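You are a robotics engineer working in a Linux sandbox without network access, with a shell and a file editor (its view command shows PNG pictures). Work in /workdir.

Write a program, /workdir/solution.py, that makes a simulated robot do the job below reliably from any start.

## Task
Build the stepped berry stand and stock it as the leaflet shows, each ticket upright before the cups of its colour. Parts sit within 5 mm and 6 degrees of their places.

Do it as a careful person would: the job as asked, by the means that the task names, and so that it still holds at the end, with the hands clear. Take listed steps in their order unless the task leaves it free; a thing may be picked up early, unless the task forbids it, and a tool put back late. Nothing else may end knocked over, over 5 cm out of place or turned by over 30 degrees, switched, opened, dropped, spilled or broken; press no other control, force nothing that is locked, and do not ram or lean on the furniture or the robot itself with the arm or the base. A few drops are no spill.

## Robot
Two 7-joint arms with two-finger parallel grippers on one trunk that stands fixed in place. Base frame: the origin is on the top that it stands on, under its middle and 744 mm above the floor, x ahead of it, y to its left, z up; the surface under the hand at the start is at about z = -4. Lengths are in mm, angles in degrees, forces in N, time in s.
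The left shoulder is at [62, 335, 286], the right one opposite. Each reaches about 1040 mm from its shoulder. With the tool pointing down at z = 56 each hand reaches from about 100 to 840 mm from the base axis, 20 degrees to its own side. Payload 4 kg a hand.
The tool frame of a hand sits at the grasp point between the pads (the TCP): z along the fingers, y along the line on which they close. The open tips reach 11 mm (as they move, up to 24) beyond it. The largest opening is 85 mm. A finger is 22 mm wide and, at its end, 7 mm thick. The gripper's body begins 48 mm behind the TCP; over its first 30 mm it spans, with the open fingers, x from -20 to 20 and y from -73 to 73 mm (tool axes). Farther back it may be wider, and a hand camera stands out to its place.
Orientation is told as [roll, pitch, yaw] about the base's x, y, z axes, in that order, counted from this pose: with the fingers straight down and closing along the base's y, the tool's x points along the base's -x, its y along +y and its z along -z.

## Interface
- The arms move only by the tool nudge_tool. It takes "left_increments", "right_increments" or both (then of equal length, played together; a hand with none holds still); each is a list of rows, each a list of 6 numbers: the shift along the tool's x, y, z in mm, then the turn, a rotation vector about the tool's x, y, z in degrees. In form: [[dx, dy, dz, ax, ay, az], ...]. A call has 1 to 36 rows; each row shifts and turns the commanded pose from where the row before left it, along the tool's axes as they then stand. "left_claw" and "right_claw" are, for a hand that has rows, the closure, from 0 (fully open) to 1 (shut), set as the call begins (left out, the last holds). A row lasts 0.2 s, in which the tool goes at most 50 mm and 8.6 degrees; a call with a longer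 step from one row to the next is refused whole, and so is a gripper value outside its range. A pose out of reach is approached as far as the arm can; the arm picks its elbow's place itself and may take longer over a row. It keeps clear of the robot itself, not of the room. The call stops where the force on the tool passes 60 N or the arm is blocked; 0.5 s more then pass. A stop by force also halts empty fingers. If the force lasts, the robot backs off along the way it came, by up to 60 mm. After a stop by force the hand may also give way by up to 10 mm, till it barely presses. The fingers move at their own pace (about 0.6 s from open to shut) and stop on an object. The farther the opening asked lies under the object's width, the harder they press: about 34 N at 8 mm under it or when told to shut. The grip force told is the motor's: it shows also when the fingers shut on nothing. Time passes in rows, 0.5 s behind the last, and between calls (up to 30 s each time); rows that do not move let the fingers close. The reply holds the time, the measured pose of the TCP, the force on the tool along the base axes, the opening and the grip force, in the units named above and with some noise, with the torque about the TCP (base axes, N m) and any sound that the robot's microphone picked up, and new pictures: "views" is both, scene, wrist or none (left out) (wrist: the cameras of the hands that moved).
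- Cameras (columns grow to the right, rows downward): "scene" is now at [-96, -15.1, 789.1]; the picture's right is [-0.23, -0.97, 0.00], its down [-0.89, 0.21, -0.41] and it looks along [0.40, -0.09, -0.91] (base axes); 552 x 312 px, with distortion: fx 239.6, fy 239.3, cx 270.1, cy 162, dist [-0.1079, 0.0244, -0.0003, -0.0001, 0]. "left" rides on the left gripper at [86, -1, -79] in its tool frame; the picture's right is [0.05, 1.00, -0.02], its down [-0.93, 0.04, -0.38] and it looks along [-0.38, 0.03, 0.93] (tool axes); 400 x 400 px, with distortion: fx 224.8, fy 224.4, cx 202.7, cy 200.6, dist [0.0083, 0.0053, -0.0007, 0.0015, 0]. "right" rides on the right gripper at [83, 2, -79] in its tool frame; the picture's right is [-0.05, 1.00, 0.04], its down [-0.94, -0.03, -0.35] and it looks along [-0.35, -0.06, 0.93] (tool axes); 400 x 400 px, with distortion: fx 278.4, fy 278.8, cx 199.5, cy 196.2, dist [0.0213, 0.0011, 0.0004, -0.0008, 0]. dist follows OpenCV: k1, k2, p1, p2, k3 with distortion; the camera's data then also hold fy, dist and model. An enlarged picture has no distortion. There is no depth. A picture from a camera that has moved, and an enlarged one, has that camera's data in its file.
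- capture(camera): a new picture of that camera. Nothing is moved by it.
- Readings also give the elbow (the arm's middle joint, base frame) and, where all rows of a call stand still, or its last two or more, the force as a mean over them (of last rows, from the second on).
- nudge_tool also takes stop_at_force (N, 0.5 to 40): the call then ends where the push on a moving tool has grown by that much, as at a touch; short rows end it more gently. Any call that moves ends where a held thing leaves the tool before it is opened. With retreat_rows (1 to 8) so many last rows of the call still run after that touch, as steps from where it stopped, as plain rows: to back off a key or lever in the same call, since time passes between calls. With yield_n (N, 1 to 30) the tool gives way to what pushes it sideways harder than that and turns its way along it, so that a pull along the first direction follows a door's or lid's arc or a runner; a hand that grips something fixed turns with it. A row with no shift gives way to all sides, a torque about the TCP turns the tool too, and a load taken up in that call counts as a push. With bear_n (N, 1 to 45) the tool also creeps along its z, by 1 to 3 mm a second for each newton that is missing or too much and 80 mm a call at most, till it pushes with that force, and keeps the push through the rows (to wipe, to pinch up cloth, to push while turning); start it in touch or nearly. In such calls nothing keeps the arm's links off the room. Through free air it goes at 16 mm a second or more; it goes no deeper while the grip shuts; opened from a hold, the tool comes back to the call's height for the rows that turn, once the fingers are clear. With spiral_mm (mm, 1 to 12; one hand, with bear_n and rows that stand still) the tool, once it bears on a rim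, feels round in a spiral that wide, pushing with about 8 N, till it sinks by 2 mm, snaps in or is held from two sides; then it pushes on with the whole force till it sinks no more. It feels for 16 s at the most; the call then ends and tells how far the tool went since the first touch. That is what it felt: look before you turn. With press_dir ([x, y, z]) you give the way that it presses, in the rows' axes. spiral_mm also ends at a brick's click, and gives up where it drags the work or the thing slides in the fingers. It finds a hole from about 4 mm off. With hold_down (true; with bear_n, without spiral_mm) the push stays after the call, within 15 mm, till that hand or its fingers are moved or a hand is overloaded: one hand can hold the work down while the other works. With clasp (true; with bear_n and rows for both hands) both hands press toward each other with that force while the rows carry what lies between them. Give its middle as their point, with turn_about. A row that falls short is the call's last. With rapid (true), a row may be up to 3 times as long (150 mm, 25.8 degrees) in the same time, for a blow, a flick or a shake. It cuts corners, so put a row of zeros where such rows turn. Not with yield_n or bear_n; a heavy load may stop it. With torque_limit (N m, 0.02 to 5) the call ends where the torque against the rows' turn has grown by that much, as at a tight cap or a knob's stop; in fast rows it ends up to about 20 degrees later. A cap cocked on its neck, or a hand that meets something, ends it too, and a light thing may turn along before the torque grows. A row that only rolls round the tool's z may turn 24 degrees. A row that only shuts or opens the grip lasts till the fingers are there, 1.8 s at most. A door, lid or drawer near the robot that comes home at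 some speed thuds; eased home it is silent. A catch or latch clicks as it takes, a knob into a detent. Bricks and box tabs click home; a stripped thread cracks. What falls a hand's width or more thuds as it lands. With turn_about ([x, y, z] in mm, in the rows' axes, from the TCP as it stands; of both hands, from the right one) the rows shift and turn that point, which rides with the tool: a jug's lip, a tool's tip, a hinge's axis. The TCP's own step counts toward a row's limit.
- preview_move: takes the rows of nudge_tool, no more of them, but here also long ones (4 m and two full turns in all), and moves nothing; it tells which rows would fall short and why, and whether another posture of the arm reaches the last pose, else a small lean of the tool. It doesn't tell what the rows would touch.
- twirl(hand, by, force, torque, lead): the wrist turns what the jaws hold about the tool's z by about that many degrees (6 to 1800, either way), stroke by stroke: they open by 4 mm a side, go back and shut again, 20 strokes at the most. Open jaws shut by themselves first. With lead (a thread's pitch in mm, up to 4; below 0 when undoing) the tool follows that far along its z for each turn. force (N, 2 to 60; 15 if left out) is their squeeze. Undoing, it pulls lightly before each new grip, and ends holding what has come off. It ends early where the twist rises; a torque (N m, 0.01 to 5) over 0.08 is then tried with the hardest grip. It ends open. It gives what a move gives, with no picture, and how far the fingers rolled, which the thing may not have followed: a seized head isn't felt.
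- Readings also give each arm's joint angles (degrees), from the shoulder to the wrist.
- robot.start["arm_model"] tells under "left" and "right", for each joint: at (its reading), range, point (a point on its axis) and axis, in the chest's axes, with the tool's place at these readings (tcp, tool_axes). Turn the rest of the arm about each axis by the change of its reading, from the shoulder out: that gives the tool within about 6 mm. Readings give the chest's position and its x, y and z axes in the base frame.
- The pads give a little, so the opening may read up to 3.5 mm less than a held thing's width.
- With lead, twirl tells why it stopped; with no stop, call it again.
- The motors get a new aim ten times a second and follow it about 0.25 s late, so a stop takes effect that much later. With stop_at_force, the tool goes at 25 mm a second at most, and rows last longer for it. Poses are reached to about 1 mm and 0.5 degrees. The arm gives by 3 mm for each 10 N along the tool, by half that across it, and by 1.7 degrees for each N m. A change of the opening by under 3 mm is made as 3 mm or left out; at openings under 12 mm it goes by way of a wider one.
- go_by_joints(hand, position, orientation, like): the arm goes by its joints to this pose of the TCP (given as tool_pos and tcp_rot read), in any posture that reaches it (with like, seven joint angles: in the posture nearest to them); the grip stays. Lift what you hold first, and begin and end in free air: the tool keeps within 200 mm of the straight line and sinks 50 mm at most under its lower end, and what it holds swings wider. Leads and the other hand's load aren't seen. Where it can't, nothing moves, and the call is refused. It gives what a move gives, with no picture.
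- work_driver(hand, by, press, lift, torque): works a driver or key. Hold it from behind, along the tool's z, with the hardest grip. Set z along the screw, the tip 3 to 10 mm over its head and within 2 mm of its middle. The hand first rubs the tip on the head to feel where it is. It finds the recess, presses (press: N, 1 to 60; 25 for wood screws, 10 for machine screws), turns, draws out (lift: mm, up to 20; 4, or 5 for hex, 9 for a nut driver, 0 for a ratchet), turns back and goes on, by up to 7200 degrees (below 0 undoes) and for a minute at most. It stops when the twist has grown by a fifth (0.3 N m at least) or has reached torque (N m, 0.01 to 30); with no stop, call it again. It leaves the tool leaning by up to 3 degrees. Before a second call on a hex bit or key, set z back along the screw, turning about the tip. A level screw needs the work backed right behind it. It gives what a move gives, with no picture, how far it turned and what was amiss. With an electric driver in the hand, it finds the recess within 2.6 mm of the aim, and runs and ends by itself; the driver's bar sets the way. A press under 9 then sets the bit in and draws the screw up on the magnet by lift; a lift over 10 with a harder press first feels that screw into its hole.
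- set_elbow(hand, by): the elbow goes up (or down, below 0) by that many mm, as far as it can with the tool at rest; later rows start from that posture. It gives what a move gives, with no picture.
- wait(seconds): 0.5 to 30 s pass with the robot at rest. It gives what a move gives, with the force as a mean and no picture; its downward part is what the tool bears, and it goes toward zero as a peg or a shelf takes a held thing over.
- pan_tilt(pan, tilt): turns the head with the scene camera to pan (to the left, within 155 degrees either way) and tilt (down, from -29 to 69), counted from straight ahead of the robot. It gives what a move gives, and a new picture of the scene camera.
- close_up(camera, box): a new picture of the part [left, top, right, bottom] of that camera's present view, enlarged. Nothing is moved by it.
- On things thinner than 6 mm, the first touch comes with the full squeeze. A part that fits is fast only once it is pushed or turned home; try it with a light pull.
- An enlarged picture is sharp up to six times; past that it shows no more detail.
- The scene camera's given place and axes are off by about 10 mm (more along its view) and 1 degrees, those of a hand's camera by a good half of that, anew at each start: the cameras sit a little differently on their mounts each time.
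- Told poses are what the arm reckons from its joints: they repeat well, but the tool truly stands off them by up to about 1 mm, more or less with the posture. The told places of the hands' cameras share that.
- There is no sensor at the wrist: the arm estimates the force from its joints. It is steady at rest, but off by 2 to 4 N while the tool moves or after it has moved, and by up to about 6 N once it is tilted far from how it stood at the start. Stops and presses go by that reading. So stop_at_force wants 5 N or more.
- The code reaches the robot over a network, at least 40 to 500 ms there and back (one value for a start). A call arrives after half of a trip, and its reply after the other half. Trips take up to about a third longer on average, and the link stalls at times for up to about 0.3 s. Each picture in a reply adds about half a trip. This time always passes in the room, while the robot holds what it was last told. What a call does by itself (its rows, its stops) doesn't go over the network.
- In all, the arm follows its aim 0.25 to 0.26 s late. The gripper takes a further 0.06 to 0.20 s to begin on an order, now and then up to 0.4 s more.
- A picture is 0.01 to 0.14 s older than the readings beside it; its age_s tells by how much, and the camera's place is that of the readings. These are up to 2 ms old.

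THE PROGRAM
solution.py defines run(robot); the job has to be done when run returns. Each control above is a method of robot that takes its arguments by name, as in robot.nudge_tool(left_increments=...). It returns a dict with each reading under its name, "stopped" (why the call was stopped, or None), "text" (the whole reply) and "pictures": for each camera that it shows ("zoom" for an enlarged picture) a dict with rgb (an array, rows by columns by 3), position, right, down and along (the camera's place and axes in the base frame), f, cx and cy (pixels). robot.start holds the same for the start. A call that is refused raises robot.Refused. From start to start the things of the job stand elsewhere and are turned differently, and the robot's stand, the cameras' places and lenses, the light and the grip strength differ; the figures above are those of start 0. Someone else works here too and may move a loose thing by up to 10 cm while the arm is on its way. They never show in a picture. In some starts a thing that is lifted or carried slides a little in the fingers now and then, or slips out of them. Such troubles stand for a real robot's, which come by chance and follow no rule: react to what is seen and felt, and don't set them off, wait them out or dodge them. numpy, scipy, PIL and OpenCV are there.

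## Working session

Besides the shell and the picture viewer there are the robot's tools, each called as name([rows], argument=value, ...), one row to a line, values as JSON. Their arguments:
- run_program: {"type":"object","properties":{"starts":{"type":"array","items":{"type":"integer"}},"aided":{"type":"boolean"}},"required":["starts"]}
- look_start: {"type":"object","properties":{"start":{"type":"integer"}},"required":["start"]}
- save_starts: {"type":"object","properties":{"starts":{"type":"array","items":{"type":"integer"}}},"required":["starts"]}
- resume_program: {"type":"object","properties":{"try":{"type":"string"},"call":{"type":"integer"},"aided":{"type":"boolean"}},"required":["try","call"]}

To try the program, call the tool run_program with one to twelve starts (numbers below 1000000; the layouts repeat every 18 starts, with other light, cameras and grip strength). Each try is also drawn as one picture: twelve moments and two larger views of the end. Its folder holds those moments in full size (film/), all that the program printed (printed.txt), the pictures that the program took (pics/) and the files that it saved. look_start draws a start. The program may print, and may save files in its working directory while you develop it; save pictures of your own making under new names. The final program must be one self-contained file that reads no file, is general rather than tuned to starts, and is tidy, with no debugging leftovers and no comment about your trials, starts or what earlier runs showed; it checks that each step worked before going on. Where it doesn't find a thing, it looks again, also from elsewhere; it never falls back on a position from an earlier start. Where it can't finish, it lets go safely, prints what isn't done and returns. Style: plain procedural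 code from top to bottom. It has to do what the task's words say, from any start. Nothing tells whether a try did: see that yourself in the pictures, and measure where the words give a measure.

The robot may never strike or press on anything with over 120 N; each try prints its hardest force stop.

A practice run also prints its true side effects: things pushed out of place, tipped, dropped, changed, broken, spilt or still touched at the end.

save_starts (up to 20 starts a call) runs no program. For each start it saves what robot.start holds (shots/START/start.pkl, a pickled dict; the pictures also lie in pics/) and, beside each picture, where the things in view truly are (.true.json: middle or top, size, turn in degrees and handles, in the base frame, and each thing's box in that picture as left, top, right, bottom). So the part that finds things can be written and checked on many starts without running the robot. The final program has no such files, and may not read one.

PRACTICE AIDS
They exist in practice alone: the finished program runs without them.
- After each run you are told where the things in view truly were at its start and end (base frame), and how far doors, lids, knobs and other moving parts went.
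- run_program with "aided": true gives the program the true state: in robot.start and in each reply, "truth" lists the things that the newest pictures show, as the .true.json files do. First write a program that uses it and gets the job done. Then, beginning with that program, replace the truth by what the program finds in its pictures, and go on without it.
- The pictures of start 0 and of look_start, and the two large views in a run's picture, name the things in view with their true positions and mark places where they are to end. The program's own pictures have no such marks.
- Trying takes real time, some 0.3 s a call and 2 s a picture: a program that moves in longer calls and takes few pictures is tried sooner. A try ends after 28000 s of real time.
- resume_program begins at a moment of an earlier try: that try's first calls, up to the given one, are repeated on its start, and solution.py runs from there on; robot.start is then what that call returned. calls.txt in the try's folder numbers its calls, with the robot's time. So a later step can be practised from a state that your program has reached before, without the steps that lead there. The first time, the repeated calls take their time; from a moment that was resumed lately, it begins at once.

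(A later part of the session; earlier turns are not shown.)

run_program(starts=[36006,36007,36008,36009,36010,36011,36012,36013,36014,36015,36016,36017])

```text
start 36006: the program ran to its end; ended at 1733 s after 1052 calls; force stops 0; side effects: none; picture: runs/074_start36006/film.png
truly, at the start (base frame, mm): grooved plinth middle [263.0, 53.0, 14.0], turned -94.0 degrees; stepped side middle [441.0, 205.0, 59.0], turned 88.0 degrees; stepped side middle [490.0, 204.0, 59.0], turned 88.0 degrees; cup tread middle [171.0, 457.0, 3.0], turned 90.0 degrees; cup tread middle [294.0, 359.0, 3.0], turned -89.0 degrees; cup tread middle [391.0, 361.0, 3.0], turned -99.0 degrees; cranberry cup middle [194.0, -277.0, 29.0], turned -80.0 degrees; cranberry cup middle [338.0, -446.0, 29.0], turned 23.0 degrees; cranberry cup middle [559.0, -266.0, 29.0], turned 162.0 degrees; cranberry ticket middle [406.0, -256.0, 20.0], turned -93.0 degrees; blueberry cup middle [226.0, -165.0, 29.0], turned -106.0 degrees; blueberry cup middle [-10.0, -194.0, 29.0], turned 32.0 degrees; blueberry cup middle [430.0, -64.0, 29.0], turned -80.0 degrees; blueberry ticket middle [410.0, -184.0, 21.0], turned -93.0 degrees; gooseberry cup middle [342.0, -383.0, 29.0], turned 162.0 degrees; gooseberry cup middle [101.0, -166.0, 29.0], turned 80.0 degrees
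truly, at the end (base frame, mm): grooved plinth middle [264.0, 53.0, 14.0], turned -94.0 degrees; stepped side middle [284.0, 173.0, 59.0], turned -4.0 degrees; stepped side middle [267.0, -69.0, 59.0], turned -4.0 degrees; cup tread middle [340.0, 47.0, 106.0], turned -94.0 degrees; cup tread middle [276.0, 51.0, 75.0], turned -94.0 degrees; cup tread middle [211.0, 56.0, 44.0], turned 86.0 degrees; cranberry cup middle [216.0, 128.0, 73.0], turned -101.0 degrees; cranberry cup middle [281.0, 124.0, 105.0], turned -61.0 degrees; cranberry cup middle [345.0, 120.0, 136.0], turned -112.0 degrees; cranberry ticket middle [165.0, 133.0, 38.0], turned 86.0 degrees; blueberry cup middle [275.0, 51.0, 105.0], turned 140.0 degrees; blueberry cup middle [339.0, 47.0, 136.0], turned -51.0 degrees; blueberry cup middle [211.0, 56.0, 73.0], turned -132.0 degrees; blueberry ticket middle [158.0, 60.0, 38.0], turned 86.0 degrees; gooseberry cup middle [270.0, -20.0, 105.0], turned -51.0 degrees; gooseberry cup middle [205.0, -16.0, 73.0], turned -51.0 degrees
The stand is built and stocked.

start 36007: the simulator could not run this start; take another

start 36008: the program ran to its end; ended at 1417 s after 1025 calls; force stops 0; side effects: none; picture: runs/074_start36008/film.png
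truly, at the start (base frame, mm): grooved plinth middle [396.0, 38.0, 14.0], turned -21.0 degrees; stepped side middle [576.0, 355.0, 56.0], turned 73.0 degrees; stepped side middle [620.0, 342.0, 56.0], turned 73.0 degrees; cup tread middle [207.0, 398.0, 4.0], turned -121.0 degrees; cup tread middle [373.0, 366.0, 4.0], turned -96.0 degrees; cup tread middle [474.0, 421.0, 4.0], turned -109.0 degrees; cranberry cup middle [166.0, -338.0, 28.0], turned -75.0 degrees; cranberry cup middle [576.0, -322.0, 28.0], turned -45.0 degrees; cranberry cup middle [375.0, -246.0, 28.0], turned -57.0 degrees; cranberry ticket middle [446.0, -271.0, 20.0], turned -96.0 degrees; blueberry cup middle [111.0, 93.0, 28.0], turned -148.0 degrees; blueberry cup middle [341.0, -196.0, 28.0], turned -163.0 degrees; blueberry cup middle [297.0, -364.0, 28.0], turned -156.0 degrees; blueberry ticket middle [439.0, -339.0, 20.0], turned 84.0 degrees; gooseberry cup middle [209.0, 136.0, 28.0], turned -40.0 degrees; gooseberry cup middle [255.0, -217.0, 28.0], turned 61.0 degrees
truly, at the end (base frame, mm): grooved plinth middle [396.0, 38.0, 14.0], turned -21.0 degrees; stepped side middle [507.0, 6.0, 56.0], turned 69.0 degrees; stepped side middle [293.0, 88.0, 56.0], turned 69.0 degrees; cup tread middle [422.0, 104.0, 101.0], turned 159.0 degrees; cup tread middle [400.0, 47.0, 71.0], turned 159.0 degrees; cup tread middle [378.0, -10.0, 42.0], turned 159.0 degrees; cranberry cup middle [336.0, 72.0, 100.0], turned -168.0 degrees; cranberry cup middle [358.0, 129.0, 129.0], turned -113.0 degrees; cranberry cup middle [315.0, 16.0, 70.0], turned -98.0 degrees; cranberry ticket middle [297.0, -31.0, 37.0], turned -21.0 degrees; blueberry cup middle [422.0, 104.0, 129.0], turned -63.0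 degrees; blueberry cup middle [379.0, -10.0, 70.0], turned 117.0 degrees; blueberry cup middle [401.0, 47.0, 100.0], turned 81.0 degrees; blueberry ticket middle [361.0, -56.0, 37.0], turned 159.0 degrees; gooseberry cup middle [487.0, 80.0, 129.0], turned 40.0 degrees; gooseberry cup middle [443.0, -34.0, 70.0], turned -5.0 degrees
The stand is built and stocked.

start 36009: the program ran to its end; ended at 2852 s after 1597 calls; force stops 0; side effects: none; picture: runs/074_start36009/film.png
truly, at the start (base frame, mm): grooved plinth middle [294.0, 150.0, 14.0], turned -90.0 degrees; stepped side middle [496.0, 464.0, 61.0], turned 102.0 degrees; stepped side middle [545.0, 474.0, 61.0], turned 102.0 degrees; cup tread middle [118.0, 518.0, 4.0], turned -139.0 degrees; cup tread middle [286.0, 525.0, 4.0], turned -93.0 degrees; cup tread middle [387.0, 523.0, 4.0], turned -99.0 degrees; cranberry cup middle [123.0, 87.0, 30.0], turned -117.0 degrees; cranberry cup middle [217.0, -112.0, 30.0], turned -162.0 degrees; cranberry cup middle [567.0, -165.0, 30.0], turned -98.0 degrees; cranberry ticket middle [416.0, -132.0, 21.0], turned -91.0 degrees; blueberry cup middle [307.0, -75.0, 30.0], turned -162.0 degrees; blueberry cup middle [530.0, -277.0, 30.0], turned -33.0 degrees; blueberry cup middle [212.0, -281.0, 30.0], turned -98.0 degrees; blueberry ticket middle [417.0, -58.0, 21.0], turned 89.0 degrees; gooseberry cup middle [247.0, -216.0, 30.0], turned -10.0 degrees; gooseberry cup middle [524.0, -39.0, 30.0], turned -6.0 degrees
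truly, at the end (base frame, mm): grooved plinth middle [294.0, 150.0, 14.0], turned -90.0 degrees; stepped side middle [305.0, 26.0, 61.0], turned 0.0 degrees; stepped side middle [306.0, 274.0, 61.0], turned 0.0 degrees; cup tread middle [371.0, 149.0, 109.0], turned 90.0 degrees; cup tread middle [306.0, 149.0, 77.0], turned 90.0 degrees; cup tread middle [239.0, 150.0, 45.0], turned 90.0 degrees; cranberry cup middle [305.0, 224.0, 108.0], turned -149.0 degrees; cranberry cup middle [371.0, 223.0, 140.0], turned -145.0 degrees; cranberry cup middle [240.0, 224.0, 76.0], turned -166.0 degrees; cranberry ticket middle [184.0, 225.0, 39.0], turned -90.0 degrees; blueberry cup middle [305.0, 150.0, 108.0], turned -111.0 degrees; blueberry cup middle [240.0, 151.0, 76.0], turned 133.0 degrees; blueberry cup middle [370.0, 150.0, 140.0], turned -168.0 degrees; blueberry ticket middle [186.0, 150.0, 40.0], turned 90.0 degrees; gooseberry cup middle [370.0, 74.0, 140.0], turned 38.0 degrees; gooseberry cup middle [239.0, 77.0, 76.0], turned 124.0 degrees
Trying again: the fingers did not get hold of the red cup.
Trying again: the fingers did not get hold of the blue cup.
Trying again: the fingers did not get hold of the green cup.
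Trying again: the fingers did not get hold of the green cup.
The stand is built and stocked.

start 36010: the program ran to its end; ended at 2483 s after 1612 calls; force stops 0; side effects: none; picture: runs/074_start36010/film.png
truly, at the start (base frame, mm): grooved plinth middle [374.0, -105.0, 16.0], turned -78.0 degrees; stepped side middle [456.0, 248.0, 64.0], turned 101.0 degrees; stepped side middle [507.0, 258.0, 64.0], turned 101.0 degrees; cup tread middle [115.0, 92.0, 5.0], turned 121.0 degrees; cup tread middle [234.0, 224.0, 5.0], turned -82.0 degrees; cup tread middle [367.0, 239.0, 5.0], turned -68.0 degrees; cranberry cup middle [451.0, -568.0, 33.0], turned -15.0 degrees; cranberry cup middle [518.0, -462.0, 33.0], turned 169.0 degrees; cranberry cup middle [606.0, -226.0, 33.0], turned 162.0 degrees; cranberry ticket middle [589.0, -383.0, 23.0], turned -79.0 degrees; blueberry cup middle [195.0, -328.0, 33.0], turned 38.0 degrees; blueberry cup middle [171.0, -253.0, 33.0], turned 73.0 degrees; blueberry cup middle [350.0, -455.0, 33.0], turned -50.0 degrees; blueberry ticket middle [574.0, -308.0, 23.0], turned 101.0 degrees; gooseberry cup middle [370.0, -334.0, 33.0], turned 168.0 degrees; gooseberry cup middle [481.0, -286.0, 33.0], turned 135.0 degrees
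truly, at the end (base frame, mm): grooved plinth middle [374.0, -105.0, 16.0], turned -78.0 degrees; stepped side middle [411.0, -228.0, 64.0], turned 12.0 degrees; stepped side middle [358.0, 22.0, 64.0], turned 12.0 degrees; cup tread middle [451.0, -88.0, 114.0], turned 102.0 degrees; cup tread middle [318.0, -117.0, 48.0], turned -78.0 degrees; cup tread middle [385.0, -102.0, 81.0], turned -78.0 degrees; cranberry cup middle [304.0, -42.0, 79.0], turned 136.0 degrees; cranberry cup middle [436.0, -14.0, 145.0], turned 171.0 degrees; cranberry cup middle [368.0, -28.0, 112.0], turned -45.0 degrees; cranberry ticket middle [247.0, -54.0, 42.0], turned -78.0 degrees; blueberry cup middle [451.0, -88.0, 145.0], turned -80.0 degrees; blueberry cup middle [385.0, -102.0, 112.0], turned -29.0 degrees; blueberry cup middle [319.0, -117.0, 79.0], turned -38.0 degrees; blueberry ticket middle [264.0, -129.0, 42.0], turned 102.0 degrees; gooseberry cup middle [335.0, -191.0, 79.0], turned -81.0 degrees; gooseberry cup middle [399.0, -177.0, 112.0], turned 157.0 degrees
Trying again: the fingers did not get hold of the red cup.
Trying again: the fingers did not get hold of the red cup.
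Trying again: the blue cup is not where it was.
Trying again: the fingers did not get hold of the green cup.
Trying again: the green ticket slipped out.
The stand is built and stocked.

start 36011: the program ran to its end; ended at 2051 s after 1181 calls; force stops 0; side effects: none; picture: runs/074_start36011/film.png
truly, at the start (base frame, mm): grooved plinth middle [374.0, 52.0, 16.0], turned -93.0 degrees; stepped side middle [582.0, 306.0, 60.0], turned 59.0 degrees; stepped side middle [623.0, 281.0, 60.0], turned 59.0 degrees; cup tread middle [236.0, 362.0, 6.0], turned -109.0 degrees; cup tread middle [388.0, 347.0, 6.0], turned -100.0 degrees; cup tread middle [483.0, 353.0, 6.0], turned -98.0 degrees; cranberry cup middle [183.0, 77.0, 31.0], turned -113.0 degrees; cranberry cup middle [506.0, -227.0, 31.0], turned -33.0 degrees; cranberry cup middle [186.0, -325.0, 31.0], turned -126.0 degrees; cranberry ticket middle [430.0, -301.0, 23.0], turned -100.0 degrees; blueberry cup middle [267.0, -185.0, 31.0], turned -115.0 degrees; blueberry cup middle [560.0, -334.0, 31.0], turned 47.0 degrees; blueberry ticket middle [417.0, -372.0, 23.0], turned 80.0 degrees; gooseberry cup middle [128.0, -223.0, 31.0], turned 66.0 degrees; gooseberry cup middle [525.0, -67.0, 31.0], turned 157.0 degrees; gooseberry cup middle [260.0, -442.0, 31.0], turned -28.0 degrees
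truly, at the end (base frame, mm): grooved plinth middle [374.0, 52.0, 16.0], turned -93.0 degrees; stepped side middle [378.0, -68.0, 60.0], turned -3.0 degrees; stepped side middle [391.0, 172.0, 60.0], turned -3.0 degrees; cup tread middle [449.0, 48.0, 107.0], turned -93.0 degrees; cup tread middle [385.0, 52.0, 76.0], turned 87.0 degrees; cup tread middle [321.0, 56.0, 46.0], turned 87.0 degrees; cranberry cup middle [389.0, 123.0, 106.0], turned -145.0 degrees; cranberry cup middle [325.0, 128.0, 75.0], turned -74.0 degrees; cranberry cup middle [451.0, 120.0, 137.0], turned -156.0 degrees; cranberry ticket middle [272.0, 130.0, 40.0], turned 87.0 degrees; blueberry cup middle [322.0, 56.0, 75.0], turned 111.0 degrees; blueberry cup middle [386.0, 52.0, 106.0], turned 32.0 degrees; blueberry cup middle [448.0, 49.0, 137.0], turned 4.0 degrees; blueberry ticket middle [269.0, 59.0, 40.0], turned 87.0 degrees; gooseberry cup middle [318.0, -17.0, 75.0], turned -104.0 degrees; gooseberry cup middle [444.0, -23.0, 137.0], turned 34.0 degrees
Trying again: the tread is not where it was.
The stand is built and stocked.

start 36012: the program ran to its end; ended at 2191 s after 1398 calls; force stops 0; side effects: none; picture: runs/074_start36012/film.png
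truly, at the start (base frame, mm): grooved plinth middle [335.0, 50.0, 10.0], turned -105.0 degrees; stepped side middle [551.0, 316.0, 56.0], turned 84.0 degrees; stepped side middle [600.0, 311.0, 56.0], turned 84.0 degrees; cup tread middle [177.0, 515.0, 0.0], turned -128.0 degrees; cup tread middle [379.0, 365.0, 0.0], turned -93.0 degrees; cup tread middle [483.0, 355.0, 0.0], turned -102.0 degrees; cranberry cup middle [333.0, -142.0, 26.0], turned -136.0 degrees; cranberry cup middle [258.0, -155.0, 26.0], turned -162.0 degrees; cranberry cup middle [309.0, -238.0, 26.0], turned -119.0 degrees; cranberry ticket middle [405.0, -269.0, 17.0], turned -102.0 degrees; blueberry cup middle [287.0, -390.0, 26.0], turned 159.0 degrees; blueberry cup middle [484.0, -136.0, 26.0], turned 129.0 degrees; blueberry cup middle [517.0, -69.0, 26.0], turned -51.0 degrees; blueberry ticket middle [389.0, -341.0, 17.0], turned 78.0 degrees; gooseberry cup middle [169.0, -248.0, 26.0], turned -176.0 degrees; gooseberry cup middle [105.0, -21.0, 26.0], turned 151.0 degrees
truly, at the end (base frame, mm): grooved plinth middle [335.0, 51.0, 10.0], turned -105.0 degrees; stepped side middle [377.0, 167.0, 56.0], turned -15.0 degrees; stepped side middle [314.0, -71.0, 56.0], turned -15.0 degrees; cup tread middle [345.0, 48.0, 72.0], turned 75.0 degrees; cup tread middle [283.0, 65.0, 41.0], turned -105.0 degrees; cup tread middle [408.0, 30.0, 104.0], turned 75.0 degrees; cranberry cup middle [363.0, 118.0, 103.0], turned -59.0 degrees; cranberry cup middle [301.0, 136.0, 71.0], turned -155.0 degrees; cranberry cup middle [426.0, 102.0, 134.0], turned -92.0 degrees; cranberry ticket middle [249.0, 150.0, 35.0], turned 75.0 degrees; blueberry cup middle [408.0, 31.0, 134.0], turned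 -85.0 degrees; blueberry cup middle [282.0, 66.0, 71.0], turned -76.0 degrees; blueberry cup middle [345.0, 47.0, 103.0], turned 88.0 degrees; blueberry ticket middle [232.0, 80.0, 35.0], turned -105.0 degrees; gooseberry cup middle [326.0, -23.0, 103.0], turned 29.0 degrees; gooseberry cup middle [263.0, -6.0, 71.0], turned 9.0 degrees
Trying again: the fingers did not get hold of the red cup.
The stand is built and stocked.

start 36013: the program ran to its end; ended at 1560 s after 1053 calls; force stops 0; side effects: none; picture: runs/074_start36013/film.png
truly, at the start (base frame, mm): grooved plinth middle [400.0, -39.0, 11.0], turned -88.0 degrees; stepped side middle [440.0, 339.0, 55.0], turned 72.0 degrees; stepped side middle [486.0, 324.0, 55.0], turned 72.0 degrees; cup tread middle [87.0, 125.0, 1.0], turned -78.0 degrees; cup tread middle [216.0, 244.0, 1.0], turned -80.0 degrees; cup tread middle [315.0, 301.0, 1.0], turned -83.0 degrees; cranberry cup middle [283.0, -502.0, 26.0], turned 87.0 degrees; cranberry cup middle [636.0, -374.0, 26.0], turned 28.0 degrees; cranberry cup middle [118.0, -199.0, 26.0], turned -89.0 degrees; cranberry ticket middle [493.0, -316.0, 17.0], turned -90.0 degrees; blueberry cup middle [596.0, -258.0, 26.0], turned -68.0 degrees; blueberry cup middle [197.0, -109.0, 26.0], turned 110.0 degrees; blueberry cup middle [414.0, -437.0, 26.0], turned 80.0 degrees; blueberry ticket middle [493.0, -245.0, 17.0], turned -90.0 degrees; gooseberry cup middle [340.0, -253.0, 26.0], turned 63.0 degrees; gooseberry cup middle [345.0, -407.0, 26.0], turned 144.0 degrees
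truly, at the end (base frame, mm): grooved plinth middle [400.0, -39.0, 11.0], turned -88.0 degrees; stepped side middle [414.0, -158.0, 55.0], turned 2.0 degrees; stepped side middle [408.0, 81.0, 55.0], turned 1.0 degrees; cup tread middle [411.0, -39.0, 71.0], turned -89.0 degrees; cup tread middle [475.0, -37.0, 102.0], turned 91.0 degrees; cup tread middle [347.0, -40.0, 40.0], turned -88.0 degrees; cranberry cup middle [345.0, 31.0, 70.0], turned 97.0 degrees; cranberry cup middle [409.0, 32.0, 101.0], turned -17.0 degrees; cranberry cup middle [473.0, 34.0, 132.0], turned -87.0 degrees; cranberry ticket middle [292.0, 29.0, 35.0], turned 91.0 degrees; blueberry cup middle [348.0, -40.0, 70.0], turned 10.0 degrees; blueberry cup middle [474.0, -37.0, 132.0], turned 13.0 degrees; blueberry cup middle [411.0, -40.0, 101.0], turned -46.0 degrees; blueberry ticket middle [294.0, -43.0, 35.0], turned 92.0 degrees; gooseberry cup middle [476.0, -108.0, 132.0], turned 86.0 degrees; gooseberry cup middle [349.0, -111.0, 70.0], turned -103.0 degrees
Trying again: the blue cup is not where it was.
The stand is built and stocked.

start 36014: the program ran to its end; ended at 1456 s after 1015 calls; force stops 0; side effects: none; picture: runs/074_start36014/film.png
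truly, at the start (base frame, mm): grooved plinth middle [227.0, 125.0, 17.0], turned -5.0 degrees; stepped side middle [559.0, 425.0, 62.0], turned 76.0 degrees; stepped side middle [607.0, 413.0, 62.0], turned 76.0 degrees; cup tread middle [141.0, 432.0, 6.0], turned 2.0 degrees; cup tread middle [340.0, 444.0, 6.0], turned -98.0 degrees; cup tread middle [435.0, 375.0, 6.0], turned -105.0 degrees; cranberry cup middle [506.0, -23.0, 32.0], turned -2.0 degrees; cranberry cup middle [319.0, -313.0, 32.0], turned 157.0 degrees; cranberry cup middle [175.0, -92.0, 32.0], turned 164.0 degrees; cranberry ticket middle [427.0, -235.0, 23.0], turned -96.0 degrees; blueberry cup middle [410.0, 116.0, 32.0], turned 100.0 degrees; blueberry cup middle [184.0, -386.0, 32.0], turned -71.0 degrees; blueberry cup middle [416.0, -51.0, 32.0], turned 146.0 degrees; blueberry ticket middle [435.0, -163.0, 23.0], turned 84.0 degrees; gooseberry cup middle [261.0, -132.0, 32.0], turned 6.0 degrees; gooseberry cup middle [399.0, -423.0, 32.0], turned -131.0 degrees
truly, at the end (base frame, mm): grooved plinth middle [227.0, 125.0, 17.0], turned -4.0 degrees; stepped side middle [350.0, 127.0, 62.0], turned 86.0 degrees; stepped side middle [107.0, 145.0, 62.0], turned 86.0 degrees; cup tread middle [234.0, 200.0, 109.0], turned -4.0 degrees; cup tread middle [229.0, 135.0, 78.0], turned 176.0 degrees; cup tread middle [224.0, 71.0, 47.0], turned 176.0 degrees; cranberry cup middle [156.0, 141.0, 108.0], turned 13.0 degrees; cranberry cup middle [162.0, 206.0, 139.0], turned -179.0 degrees; cranberry cup middle [151.0, 77.0, 77.0], turned 130.0 degrees; cranberry ticket middle [147.0, 25.0, 41.0], turned 176.0 degrees; blueberry cup middle [228.0, 135.0, 108.0], turned 38.0 degrees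; blueberry cup middle [235.0, 201.0, 139.0], turned 83.0 degrees; blueberry cup middle [224.0, 72.0, 77.0], turned 39.0 degrees; blueberry ticket middle [219.0, 18.0, 41.0], turned -4.0 degrees; gooseberry cup middle [300.0, 130.0, 108.0], turned -89.0 degrees; gooseberry cup middle [297.0, 65.0, 77.0], turned 166.0 degrees
Trying again: the blue cup is not where it was.
The stand is built and stocked.

start 36015: the program ran to its end; ended at 1534 s after 1012 calls; force stops 0; side effects: none; picture: runs/074_start36015/film.png
truly, at the start (base frame, mm): grooved plinth middle [346.0, -192.0, 13.0], turned -89.0 degrees; stepped side middle [474.0, 135.0, 62.0], turned 92.0 degrees; stepped side middle [528.0, 137.0, 62.0], turned 92.0 degrees; cup tread middle [146.0, -17.0, 1.0], turned -108.0 degrees; cup tread middle [305.0, 157.0, 1.0], turned -89.0 degrees; cup tread middle [402.0, 154.0, 1.0], turned 90.0 degrees; cranberry cup middle [655.0, -603.0, 30.0], turned 153.0 degrees; cranberry cup middle [142.0, -213.0, 30.0], turned 13.0 degrees; cranberry cup middle [355.0, -397.0, 30.0], turned -104.0 degrees; cranberry ticket middle [476.0, -502.0, 20.0], turned -90.0 degrees; blueberry cup middle [345.0, -668.0, 30.0], turned -108.0 degrees; blueberry cup middle [254.0, -447.0, 30.0], turned 9.0 degrees; blueberry ticket middle [476.0, -422.0, 20.0], turned 90.0 degrees; gooseberry cup middle [156.0, -641.0, 30.0], turned 27.0 degrees; gooseberry cup middle [550.0, -336.0, 30.0], turned -43.0 degrees; gooseberry cup middle [325.0, -522.0, 30.0], turned -164.0 degrees
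truly, at the end (base frame, mm): grooved plinth middle [347.0, -192.0, 13.0], turned -89.0 degrees; stepped side middle [361.0, -325.0, 62.0], turned 1.0 degrees; stepped side middle [358.0, -58.0, 62.0], turned 1.0 degrees; cup tread middle [360.0, -192.0, 80.0], turned -89.0 degrees; cup tread middle [288.0, -192.0, 46.0], turned -89.0 degrees; cup tread middle [430.0, -192.0, 115.0], turned 90.0 degrees; cranberry cup middle [288.0, -112.0, 79.0], turned -17.0 degrees; cranberry cup middle [430.0, -112.0, 148.0], turned 33.0 degrees; cranberry cup middle [360.0, -111.0, 113.0], turned -32.0 degrees; cranberry ticket middle [228.0, -112.0, 39.0], turned -90.0 degrees; blueberry cup middle [431.0, -190.0, 148.0], turned 105.0 degrees; blueberry cup middle [360.0, -193.0, 113.0], turned -122.0 degrees; blueberry cup middle [288.0, -191.0, 79.0], turned 63.0 degrees; blueberry ticket middle [229.0, -194.0, 40.0], turned -90.0 degrees; gooseberry cup middle [431.0, -271.0, 148.0], turned 21.0 degrees; gooseberry cup middle [290.0, -271.0, 79.0], turned 33.0 degrees
The stand is built and stocked.

start 36016: the program ran to its end; ended at 1515 s after 1059 calls; force stops 0; side effects: none; picture: runs/074_start36016/film.png
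truly, at the start (base frame, mm): grooved plinth middle [370.0, -90.0, 14.0], turned -98.0 degrees; stepped side middle [480.0, 193.0, 58.0], turned 73.0 degrees; stepped side middle [526.0, 179.0, 58.0], turned 73.0 degrees; cup tread middle [166.0, 105.0, 3.0], turned -83.0 degrees; cup tread middle [248.0, 241.0, 3.0], turned -95.0 degrees; cup tread middle [345.0, 262.0, 3.0], turned -94.0 degrees; cranberry cup middle [639.0, -342.0, 29.0], turned -46.0 degrees; cranberry cup middle [370.0, -373.0, 29.0], turned 46.0 degrees; cranberry cup middle [125.0, -71.0, 29.0], turned 34.0 degrees; cranberry ticket middle [471.0, -375.0, 20.0], turned -89.0 degrees; blueberry cup middle [605.0, -419.0, 29.0], turned 111.0 degrees; blueberry cup middle [269.0, -303.0, 29.0], turned 172.0 degrees; blueberry ticket middle [472.0, -446.0, 20.0], turned -89.0 degrees; gooseberry cup middle [181.0, -295.0, 29.0], turned -164.0 degrees; gooseberry cup middle [250.0, -426.0, 29.0], turned -126.0 degrees; gooseberry cup middle [27.0, -208.0, 29.0], turned 80.0 degrees
truly, at the end (base frame, mm): grooved plinth middle [370.0, -90.0, 14.0], turned -98.0 degrees; stepped side middle [365.0, -210.0, 58.0], turned -8.0 degrees; stepped side middle [397.0, 26.0, 58.0], turned -8.0 degrees; cup tread middle [444.0, -100.0, 104.0], turned -98.0 degrees; cup tread middle [381.0, -91.0, 74.0], turned -98.0 degrees; cup tread middle [318.0, -83.0, 43.0], turned -98.0 degrees; cranberry cup middle [453.0, -29.0, 134.0], turned 47.0 degrees; cranberry cup middle [329.0, -12.0, 72.0], turned 55.0 degrees; cranberry cup middle [392.0, -21.0, 103.0], turned 4.0 degrees; cranberry ticket middle [276.0, -5.0, 37.0], turned -99.0 degrees; blueberry cup middle [382.0, -91.0, 103.0], turned 106.0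 degrees; blueberry cup middle [445.0, -99.0, 134.0], turned -76.0 degrees; blueberry cup middle [319.0, -82.0, 72.0], turned -6.0 degrees; blueberry ticket middle [267.0, -76.0, 38.0], turned -98.0 degrees; gooseberry cup middle [309.0, -153.0, 72.0], turned 38.0 degrees; gooseberry cup middle [372.0, -163.0, 103.0], turned -12.0 degrees
The stand is built and stocked.

start 36017: the program ran to its end; ended at 1678 s after 1156 calls; force stops 0; side effects: none; picture: runs/074_start36017/film.png
truly, at the start (base frame, mm): grooved plinth middle [403.0, 43.0, 15.0], turned 174.0 degrees; stepped side middle [564.0, 348.0, 64.0], turned 91.0 degrees; stepped side middle [617.0, 349.0, 64.0], turned 91.0 degrees; cup tread middle [179.0, 373.0, 4.0], turned -96.0 degrees; cup tread middle [394.0, 390.0, 4.0], turned -107.0 degrees; cup tread middle [476.0, 358.0, 4.0], turned -102.0 degrees; cranberry cup middle [191.0, -391.0, 32.0], turned -169.0 degrees; cranberry cup middle [561.0, -329.0, 32.0], turned 24.0 degrees; cranberry cup middle [395.0, -466.0, 32.0], turned -22.0 degrees; cranberry ticket middle [423.0, -255.0, 22.0], turned -102.0 degrees; blueberry cup middle [286.0, -203.0, 32.0], turned 93.0 degrees; blueberry cup middle [182.0, -246.0, 32.0], turned 153.0 degrees; blueberry cup middle [269.0, -323.0, 32.0], turned 42.0 degrees; blueberry ticket middle [439.0, -178.0, 22.0], turned 78.0 degrees; gooseberry cup middle [103.0, 128.0, 32.0], turned -44.0 degrees; gooseberry cup middle [136.0, -166.0, 32.0], turned 90.0 degrees
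truly, at the end (base frame, mm): grooved plinth middle [403.0, 42.0, 15.0], turned 174.0 degrees; stepped side middle [533.0, 17.0, 64.0], turned -96.0 degrees; stepped side middle [270.0, 43.0, 64.0], turned -96.0 degrees; cup tread middle [395.0, -41.0, 115.0], turned -6.0 degrees; cup tread middle [401.0, 30.0, 81.0], turned 175.0 degrees; cup tread middle [408.0, 99.0, 47.0], turned 174.0 degrees; cranberry cup middle [480.0, 21.0, 114.0], turned 82.0 degrees; cranberry cup middle [487.0, 90.0, 80.0], turned -11.0 degrees; cranberry cup middle [472.0, -48.0, 148.0], turned -30.0 degrees; cranberry ticket middle [492.0, 149.0, 41.0], turned -6.0 degrees; blueberry cup middle [408.0, 101.0, 80.0], turned 177.0 degrees; blueberry cup middle [395.0, -41.0, 148.0], turned 171.0 degrees; blueberry cup middle [401.0, 29.0, 114.0], turned 62.0 degrees; blueberry ticket middle [415.0, 158.0, 41.0], turned -6.0 degrees; gooseberry cup middle [324.0, 37.0, 114.0], turned 38.0 degrees; gooseberry cup middle [316.0, -33.0, 148.0], turned 94.0 degrees
The stand is built and stocked.
```

```bash
cd /workdir && cmp solution.py dev/final_v3.py && echo same && ls runs | tail -15 && cat dev/ends.py && python3 dev/ends.py 074 2
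```

```text
same
073_start2003
073_start3001
073_start3004
074_start36006
074_start36007
074_start36008
074_start36009
074_start36010
074_start36011
074_start36012
074_start36013
074_start36014
074_start36015
074_start36016
074_start36017
import sys,glob,cv2,os,json,numpy as np
def zs(r): return sorted(glob.glob(r+'/pics/*_zoom.png'),key=lambda f:int(os.path.basename(f).split('_')[0]))
runs=sorted(glob.glob('runs/%s_*'%sys.argv[1]))
ims=[]
for r in runs:
    for f in (zs(r)[-3],zs(r)[-2]) if len(sys.argv)<3 else [zs(r)[-int(k)] for k in sys.argv[2:]]:
        im=cv2.imread(f); im=cv2.resize(im,(330,330),interpolation=cv2.INTER_AREA); im=(255*(im/255)**0.75).astype(np.uint8)
        cv2.putText(im,r.split("start")[1],(2,14),0,.5,(0,255,255)); ims.append(im)
while len(ims)%6: ims.append(ims[0]*0)
cv2.imwrite('pics/a.png',np.vstack([np.hstack(ims[i:i+6]) for i in range(0,len(ims),6)]))
```

View /workdir/pics/a.png

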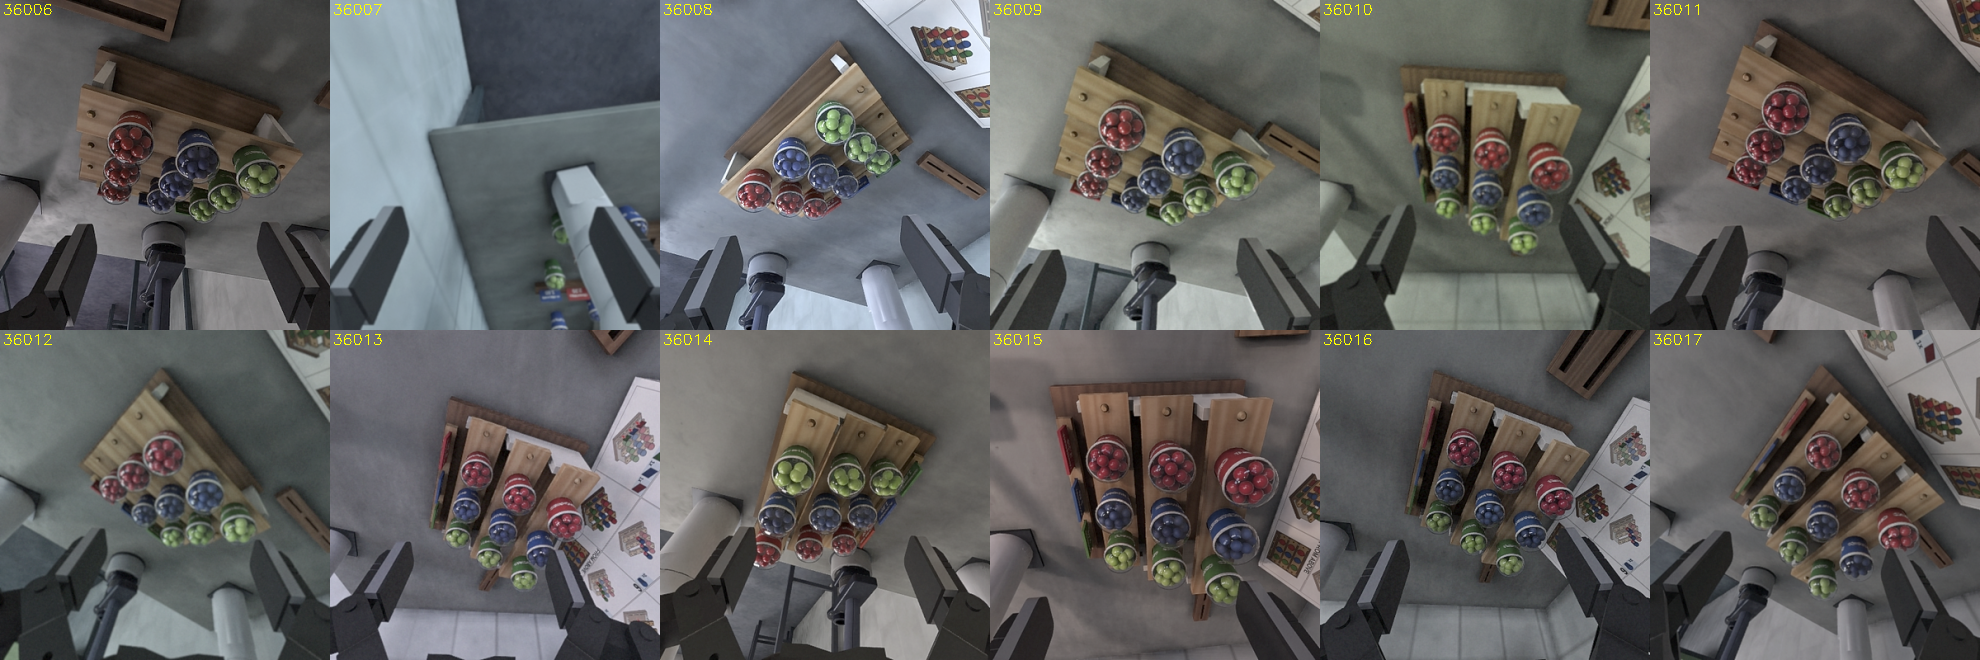

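```bash
cd /workdir && ls runs/074_start36007 runs/074_start36006 && ls runs/074_start36006/film && cat runs/074_start36007/printed.txt | tail -20; tail -3 runs/074_start36007/calls.txt | cut -c1-300; ls runs/074_start36007/pics | tail -5; cat /tmp/m.py | head -60
```

```text
runs/074_start36006:
calls.txt
film
film.png
pics
printed.txt
solution.py

runs/074_start36007:
pics
printed.txt
solution.py
00_0s.png
01_57s.png
02_109s.png
03_172s.png
04_283s.png
05_400s.png
06_613s.png
07_839s.png
08_1035s.png
09_1210s.png
10_1490s.png
11_1733s.png
Trying again: the side has been moved.
Trying again: no side was found.
Trying again: no side was found.
Trying again: no side was found.
Trying again: no side was found.
Trying again: no side was found.
Trying again: no side was found.
Trying again: no side was found.
One view is left out: there is no clear way for the right arm.
Trying again: no side was found.
One view is left out: there is no clear way for the right arm.
993_zoom.png
996_zoom.json
996_zoom.png
999_zoom.json
999_zoom.png
import sys; sys.path.insert(0,'/workdir')
import numpy as np
from solution import PLINTH as P, SIDE as S, TREAD as T, CUP, TICKET
# plinth; 2 sides; 3 treads; 3 red cups; red ticket; 3 blue cups; blue ticket; 2 green cups   (x y z yaw)
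D={1000:"374 -105 16 -78;412 -228 64 12;359 22 64 12;453 -88 114 102;319 -117 48 -78;386 -102 81 -78;371 -28 112;436 -13 145;303 -42 79;247 -53 42 -78;453 -88 145;387 -102 112;320 -116 79;265 -129 42 102;402 -177 112;468 -163 145",
1001:"374 52 16 -93;379 -68 60 -3;392 171 60 -3;450 48 107 -93;386 51 76 -93;322 55 46 87;391 123 106;326 127 75;454 119 137;272 129 40 87;321 56 75;385 53 106;449 48 137;269 59 40 -93;317 -15 75;445 -24 137",
1002:"335 50 10 -105;315 -72 56 -15;377 166 56 -15;345 47 72 75;282 64 41 -104;409 31 104 -104;363 118 103;301 135 71;427 102 134;249 148 35 75;409 32 134;283 64 71;344 48 103;231 79 35 -104;327 -24 103;264 -7 71",
1003:"400 -39 11 -88;414 -159 55 2;407 81 55 2;410 -38 71 -88;474 -37 102 92;347 -41 40 -88;345 32 70;409 33 101;471 34 132;293 29 35 92;409 -39 101;348 -40 70;475 -35 132;296 -43 35 92;476 -107 132;349 -112 70",
1004:"228 125 17 -5;350 126 62 85;107 146 62 86;234 200 109 -5;228 136 78 175;223 72 47 175;157 142 108;162 206 139;150 78 77;147 25 41 -5;228 136 108;234 199 139;223 71 77;218 19 41 175;306 194 139;300 130 108",
1005:"346 -192 13 -89;360 -326 62 1;356 -58 62 1;358 -192 80 -89;287 -193 46 -89;429 -190 115 91;285 -113 79;427 -112 148;358 -111 113;228 -114 40 -90;430 -190 148;359 -193 113;286 -193 79;227 -194 40 -89;431 -272 148;288 -272 79",
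1006:"370 -91 14 -98;397 26 58 -8;364 -210 58 -8;444 -101 104 -98;380 -92 74 -98;318 -83 43 -98;454 -31 134;327 -13 72;391 -22 103;277 -5 37 -98;382 -92 103;444 -101 134;316 -84 72;267 -77 38 -98;307 -154 72;371 -162 103",
1007:"403 43 15 174;271 45 64 -96;534 19 64 -96;395 -37 115 -6;403 33 81 174;409 102 47 174;488 94 80;474 -45 148;482 26 114;494 151 41 -5;408 102 80;396 -36 148;402 32 114;415 159 41 -6;324 40 114;316 -31 148",
1008:"284 -54 13 79;296 72 60 169;249 -176 60 169;207 -39 109 -101;273 -52 77 -101;338 -65 44 -101;192 -113 140;324 -139 75;258 -126 108;380 -148 38 -100;206 -40 140;272 -53 108;338 -65 75;393 -75 38 -101;352 10 75;221 34 140",
1009:"324 -140 7 13;436 -105 51 103;208 -155 51 103;309 -69 96 -168;322 -130 66 -168;335 -191 36 13;267 -206 65;255 -145 95;242 -84 125;279 -257 31 -167;309 -69 125;336 -190 65;322 -131 95;346 -241 31 13;404 -175 65;389 -115 95",
1010:"351 -73 7 -94;371 50 54 -4;352 -198 54 -4;428 -79 102 85;362 -73 70 -94;295 -69 38 -94;368 1 101;302 6 69;435 -4 133;246 10 32 86;429 -80 133;360 -74 101;296 -68 69;241 -64 33 86;291 -143 69;357 -147 101",
1011:"305 -252 14 178;172 -259 63 -92;437 -269 63 -92;302 -334 115 -2;305 -264 81 178;308 -193 46 178;385 -267 113;380 -338 147;387 -196 79;388 -140 40 178;309 -193 79;303 -335 147;306 -264 113;311 -136 40 178;228 -261 113;229 -191 79"}
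rows=[(P.groove_y+(i-1)*S.run,P.groove_floor+S.low+i*S.rise) for i in range(3)]
z0=P.rail_top/2
cup=lambda c:[(c*T.pitch,y,z+T.pocket_floor+CUP.height/2-z0) for y,z in rows]
tk=lambda c:[(c*P.pitch,P.rail_y,P.slot_floor+TICKET.height/2-z0)]
seats=2*[[(i*P.groove_x,P.groove_y,P.groove_floor+(S.low+2*S.rise+S.peg_height)/2-z0) for i in(-1,1)]]+3*[[(0,y,z+T.height/2-z0) for y,z in rows]]+3*[cup(-1)]+[tk(-1)]+3*[cup(0)]+[tk(0)]+2*[cup(1)]
for k,s in D.items():
    v=[list(map(float,x.split())) for x in s.split(';')]; a=np.radians(v[0][3]); R=np.array([[np.cos(a),np.sin(a),0],[-np.sin(a),np.cos(a),0],[0,0,1]])
    loc=[R@(np.array(x[:3])-v[0][:3]) for x in v[1:]]; sc=np.linalg.norm(loc[0]-loc[1])/2/P.groove_x
    e=[np.linalg.norm(np.array(st)*sc-l,axis=1).min() for l,st in zip(loc,seats)]
    ang=[abs((x[3]-v[0][3]-90+180)%360-180) if i<2 else abs((x[3]-v[0][3]+90)%180-90) for i,x in enumerate(v[1:]) if len(x)>3]
    print(k,'scale %.3f worst %.1f mm, %d deg'%(sc,max(e),max(ang)))tail: cannot open 'runs/074_start36007/calls.txt' for reading: No such file or directory
```

```bash
cd /workdir && ls runs/074_start36007/pics/*.png | xargs -n1 basename | sort -n | tr '\n' ' ' | cut -c1-2500; echo; ls runs/074_start36007/pics/*.png | wc -l; ls -lt --time-style=full-iso runs/074_start36007/pics | sed -n '2p;$p'; wc -l src/*.py; cat dev/pc.py; cat dev/build.sh dev/final.sh dev/quiet.py dev/h.sh
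```

```text
000_left.png 000_right.png 000_scene.png 009_scene.png 010_zoom.png 011_zoom.png 012_zoom.png 013_zoom.png 014_zoom.png 015_zoom.png 016_zoom.png 017_zoom.png 018_zoom.png 030_zoom.png 034_zoom.png 038_zoom.png 041_zoom.png 045_zoom.png 049_zoom.png 053_zoom.png 068_zoom.png 071_zoom.png 076_zoom.png 079_zoom.png 083_zoom.png 087_zoom.png 090_zoom.png 097_zoom.png 098_zoom.png 104_zoom.png 111_zoom.png 112_zoom.png 115_zoom.png 117_zoom.png 118_zoom.png 119_zoom.png 120_zoom.png 121_zoom.png 122_zoom.png 123_zoom.png 124_zoom.png 125_zoom.png 128_zoom.png 132_zoom.png 135_zoom.png 139_zoom.png 145_zoom.png 148_zoom.png 152_zoom.png 157_zoom.png 161_zoom.png 164_zoom.png 167_zoom.png 171_zoom.png 174_zoom.png 177_zoom.png 181_zoom.png 184_zoom.png 188_zoom.png 191_zoom.png 194_zoom.png 198_zoom.png 201_zoom.png 205_zoom.png 208_zoom.png 211_zoom.png 217_zoom.png 221_zoom.png 224_zoom.png 227_zoom.png 232_zoom.png 236_zoom.png 239_zoom.png 242_zoom.png 248_zoom.png 253_zoom.png 257_zoom.png 263_zoom.png 272_zoom.png 275_zoom.png 279_zoom.png 282_zoom.png 287_zoom.png 293_zoom.png 296_zoom.png 301_zoom.png 305_zoom.png 311_zoom.png 314_zoom.png 318_zoom.png 323_zoom.png 328_zoom.png 331_zoom.png 336_zoom.png 341_zoom.png 344_zoom.png 349_zoom.png 352_zoom.png 356_zoom.png 359_zoom.png 362_zoom.png 367_zoom.png 369_zoom.png 371_zoom.png 373_zoom.png 377_zoom.png 380_zoom.png 381_zoom.png 383_zoom.png 387_zoom.png 391_zoom.png 392_zoom.png 395_zoom.png 400_zoom.png 403_zoom.png 407_zoom.png 408_zoom.png 409_zoom.png 410_zoom.png 411_zoom.png 412_zoom.png 413_zoom.png 414_zoom.png 415_zoom.png 416_zoom.png 421_zoom.png 425_zoom.png 428_zoom.png 431_zoom.png 434_zoom.png 439_zoom.png 442_zoom.png 445_zoom.png 448_zoom.png 452_zoom.png 456_zoom.png 459_zoom.png 462_zoom.png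 468_zoom.png 471_zoom.png 474_zoom.png 477_zoom.png 482_zoom.png 488_zoom.png 491_zoom.png 494_zoom.png 497_zoom.png 500_zoom.png 503_zoom.png 506_zoom.png 509_zoom.png 512_zoom.png 518_zoom.png 523_zoom.png 526_zoom.png 529_zoom.png 532_zoom.png 536_zoom.png 539_zoom.png 542_zoom.png 545_zoom.png 550_zoom.png 555_zoom.png 560_zoom.png 568_zoom.png 576_zoom.png 582_zoom.png 585_zoom.png 592_zoom.png 597_zoom.png 603_zoom.png 612_zoom.png 617_zoom.png 622_zoom.png 627_zoom.png 634_zoom.png 635_zoom.png 638_zoom.png 644_zoom.png 647_zoom.png 650_zoom.png 651_zoom.png 652_zoom.png 653_zoom.png 654_zoom.png 655_zoom.png 656_zoom.png 657_zoom.png 658_zoom.png 659_zoom.png 662_zoom.png 665_zoom.png 6

731
-rw-r--r-- 1 agent agent    270 1970-01-01 00:00:00.000000000 +0000 000_left.json
-rw-r--r-- 1 agent agent 261790 1970-01-01 00:00:00.000000000 +0000 999_zoom.png
    79 src/00_head.py
   148 src/10_geom.py
   237 src/20_shapes.py
    75 src/25_clear.py
   114 src/30_see.py
   252 src/40_act.py
   292 src/50_find.py
   161 src/60_survey.py
   227 src/70_plan.py
   260 src/72_check.py
   304 src/75_move_parts.py
   102 src/78_recover.py
   100 src/80_world.py
  2351 total
import sys,glob,cv2,os,numpy as np
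def zs(r): return sorted(glob.glob(r+'/pics/*_zoom.png'),key=lambda f:int(os.path.basename(f).split('_')[0]))
def table(r): return dict(zip([int(l.split()[0]) for l in open(r+'/calls.txt') if 'close_up' in l],zs(r)))
if __name__=='__main__':
    ims=[]
    for a in sys.argv[1:]:
        if '_' in a: r='runs/'+a; t=table(r); continue
        im=cv2.imread(t[int(a)]); im=cv2.resize(im,(300,300),interpolation=cv2.INTER_AREA); im=(255*(im/255)**0.75).astype(np.uint8)
        cv2.putText(im,r.split("start")[1]+':'+a,(2,14),0,.5,(0,255,255)); ims.append(im)
    while len(ims)%6: ims.append(ims[0]*0)
    cv2.imwrite('pics/a.png',np.vstack([np.hstack(ims[i:i+6]) for i in range(0,len(ims),6)]))
#!/bin/bash
cd /workdir
cat src/*.py "$@" > solution.py
python3 -m py_compile solution.py
#!/bin/bash
cd /workdir
python3 - <<'P'
import glob,re
parts=[]
for f in sorted(glob.glob('src/*.py')):
    s=''.join(l for l in open(f) if '# DEV' not in l)
    parts.append(s.strip('\n'))
s='\n\n\n'.join(parts)+'\n'
s=re.sub(r'\n{4,}','\n\n\n',s)
open('solution.py','w').write(s)
P
python3 -m py_compile solution.py
import builtins, pickle, time
_W = []
def print(*a, **k):
    with open('log.txt', 'a') as f:
        builtins.print(*a, file=f, **k)
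np.set_printoptions(precision=2, suppress=True, linewidth=200)
_snap, _call, _N, _C = snap, call, [0], [0]
TRUTH = {}
def call(w, control, **a):
    _C[0] += 1
    j0 = control == 'go_by_joints' and joints_of(w, a['hand'])
    try:
        r = _call(w, control, **a)
    except Refusal as e:
        print('   [%d] WHY' % _C[0], str(e)[:230]); raise
    if control == 'go_by_joints' and (r['stopped'] or np.abs(joints_of(w, a['hand']) - a['like']).max() > 8 or length(tool_of(w, a['hand'])[:3, 3] - a['position']) > 5):
        print('   [%d] ODD' % _C[0], a['hand'], j0, np.array(a['like']), joints_of(w, a['hand']), np.array(a['position']), tool_of(w, a['hand'])[:3, 3], joints_of(w, other_hand(a['hand'])), r['text'].split('clock')[0][:300])
    if r.get('truth'): TRUTH['last'] = r['truth']
    if r.get('stopped'): print('   [%d] %s stopped: %s' % (_C[0], control, r['stopped'][:90]))
    if control != 'close_up' and ('sound' in r['text'] or 'hear' in r['text']): print('   [%d] SOUND' % _C[0], [l for l in r['text'].split('\n') if 'sound' in l or 'hear' in l])
    return r
def state(w):
    d = {k: v for k, v in vars(w).items() if k != 'robot'}
    d['reading'] = {k: v for k, v in w.reading.items() if k != 'pictures'}
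    return d
def snap(w, camera, box=None):
    v = _snap(w, camera, box)
    d = state(w)
    d['things'] = [SimpleNamespace(**{k: x for k, x in vars(t).items() if k not in ('edges', 'spots', 'core', 'blocks')}) for t in w.things]
    d['held'] = {h: next((i for i, t in enumerate(w.things) if t is w.held[h]), None) for h in HANDS}
    d.pop('plinth'); d.pop('steps', None)
    pickle.dump(({**vars(v), 'image': cv2.imencode('.png', np.clip(v.image, 0, 255).astype(np.uint8))[1]}, d), open('v%04d.pkl' % _C[0], 'wb'))
    return v
def checkpoint(w):
    pickle.dump(state(w), open('w%04d.pkl' % _C[0], 'wb'))
    print('== call', _C[0], 'clock', w.reading['clock'], 'cpu', round(time.process_time()))
def d6(a, b):
    e = inverse(a) @ b
    return np.r_[e[:3, 3], rotation_vector(e)]

_glide = glide
def glide(w, hand, goal, *a, **k):
    j0, t0 = joints_of(w, hand), tool_of(w, hand)
    try:
        return _glide(w, hand, goal, *a, **k)
    except Trouble:
        print('   GLIDE', _C[0], 'wanted', d6(t0, goal), 'miss', d6(goal, tool_of(w, hand)), j0, joints_of(w, hand), w.reading['text'].split('\n')[0][:200])
        raise

def lost(w, hand):
    snap(w, 'scene')
    print('LOST', [(t['name'], t['centre'], t['tilt']) for t in call(w, 'capture', camera='scene').get('truth', []) if t['tilt']])
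#!/bin/bash
cd /workdir
grep -E "Trying again|LOST|SOUND|GLIDE|REFUSED|EXAMINE|^The |^Not done|^On |DROP|SKIP| cost |wedge|== call" runs/$1/log.txt | sed 's/array//g; s/ *match.*LOST.*/L/; s/LOST.*/L/; s/GLIDE.*/GLIDE/; s/the //g; s/EXAMINE/EX/; s/is not where it was/notwhere/; s/fingers met something beside/met/; s/  */ /g; s/ clock.*//; s/Trying again: /T:/; s/\.[0-9]*\([] ]\)/\1/g' | cut -c1-${2:-110} | tr '\n' '|' | sed 's/== call/\n@/g'
```

look_start(start=36007)

```text
clock: 0.0
left_tool_pos: [542.7, 17.4, 321.0]
left_tcp_rot: [0.0, 0.0, 0.0]
left_wrist_force: [0.0, 0.0, 0.0]
left_moment: [0.0, 0.0, 0.0]
left_width: 85.2
left_grip_force: 0.0
left_joint angles: [26.7, 39.4, -15.2, 48.4, 9.6, 93.2, 142.0]
left_elbow: [300.1, 216.0, 611.9]
right_tool_pos: [453.6, -467.5, 327.4]
right_tcp_rot: [0.0, 0.0, 0.0]
right_wrist_force: [0.0, 0.0, 0.0]
right_moment: [0.0, 0.0, 0.0]
right_width: 85.2
right_grip_force: 0.1
right_joint angles: [21.9, 20.3, 59.2, 86.9, -17.5, 82.7, -142.1]
right_elbow: [204.0, -281.2, 678.1]
chest position: [0.0, 0.1, 285.7]
chest axes: [[1.0, 0.0003, 0.0], [-0.0003, 1.0, 0.0], [0.0, 0.0, 1.0]]
head pan, tilt: [9.3, 56.7]
pictures: runs/075_start36007/pics/000_scene.png, runs/075_start36007/pics/000_right.png, runs/075_start36007/pics/000_left.png
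```

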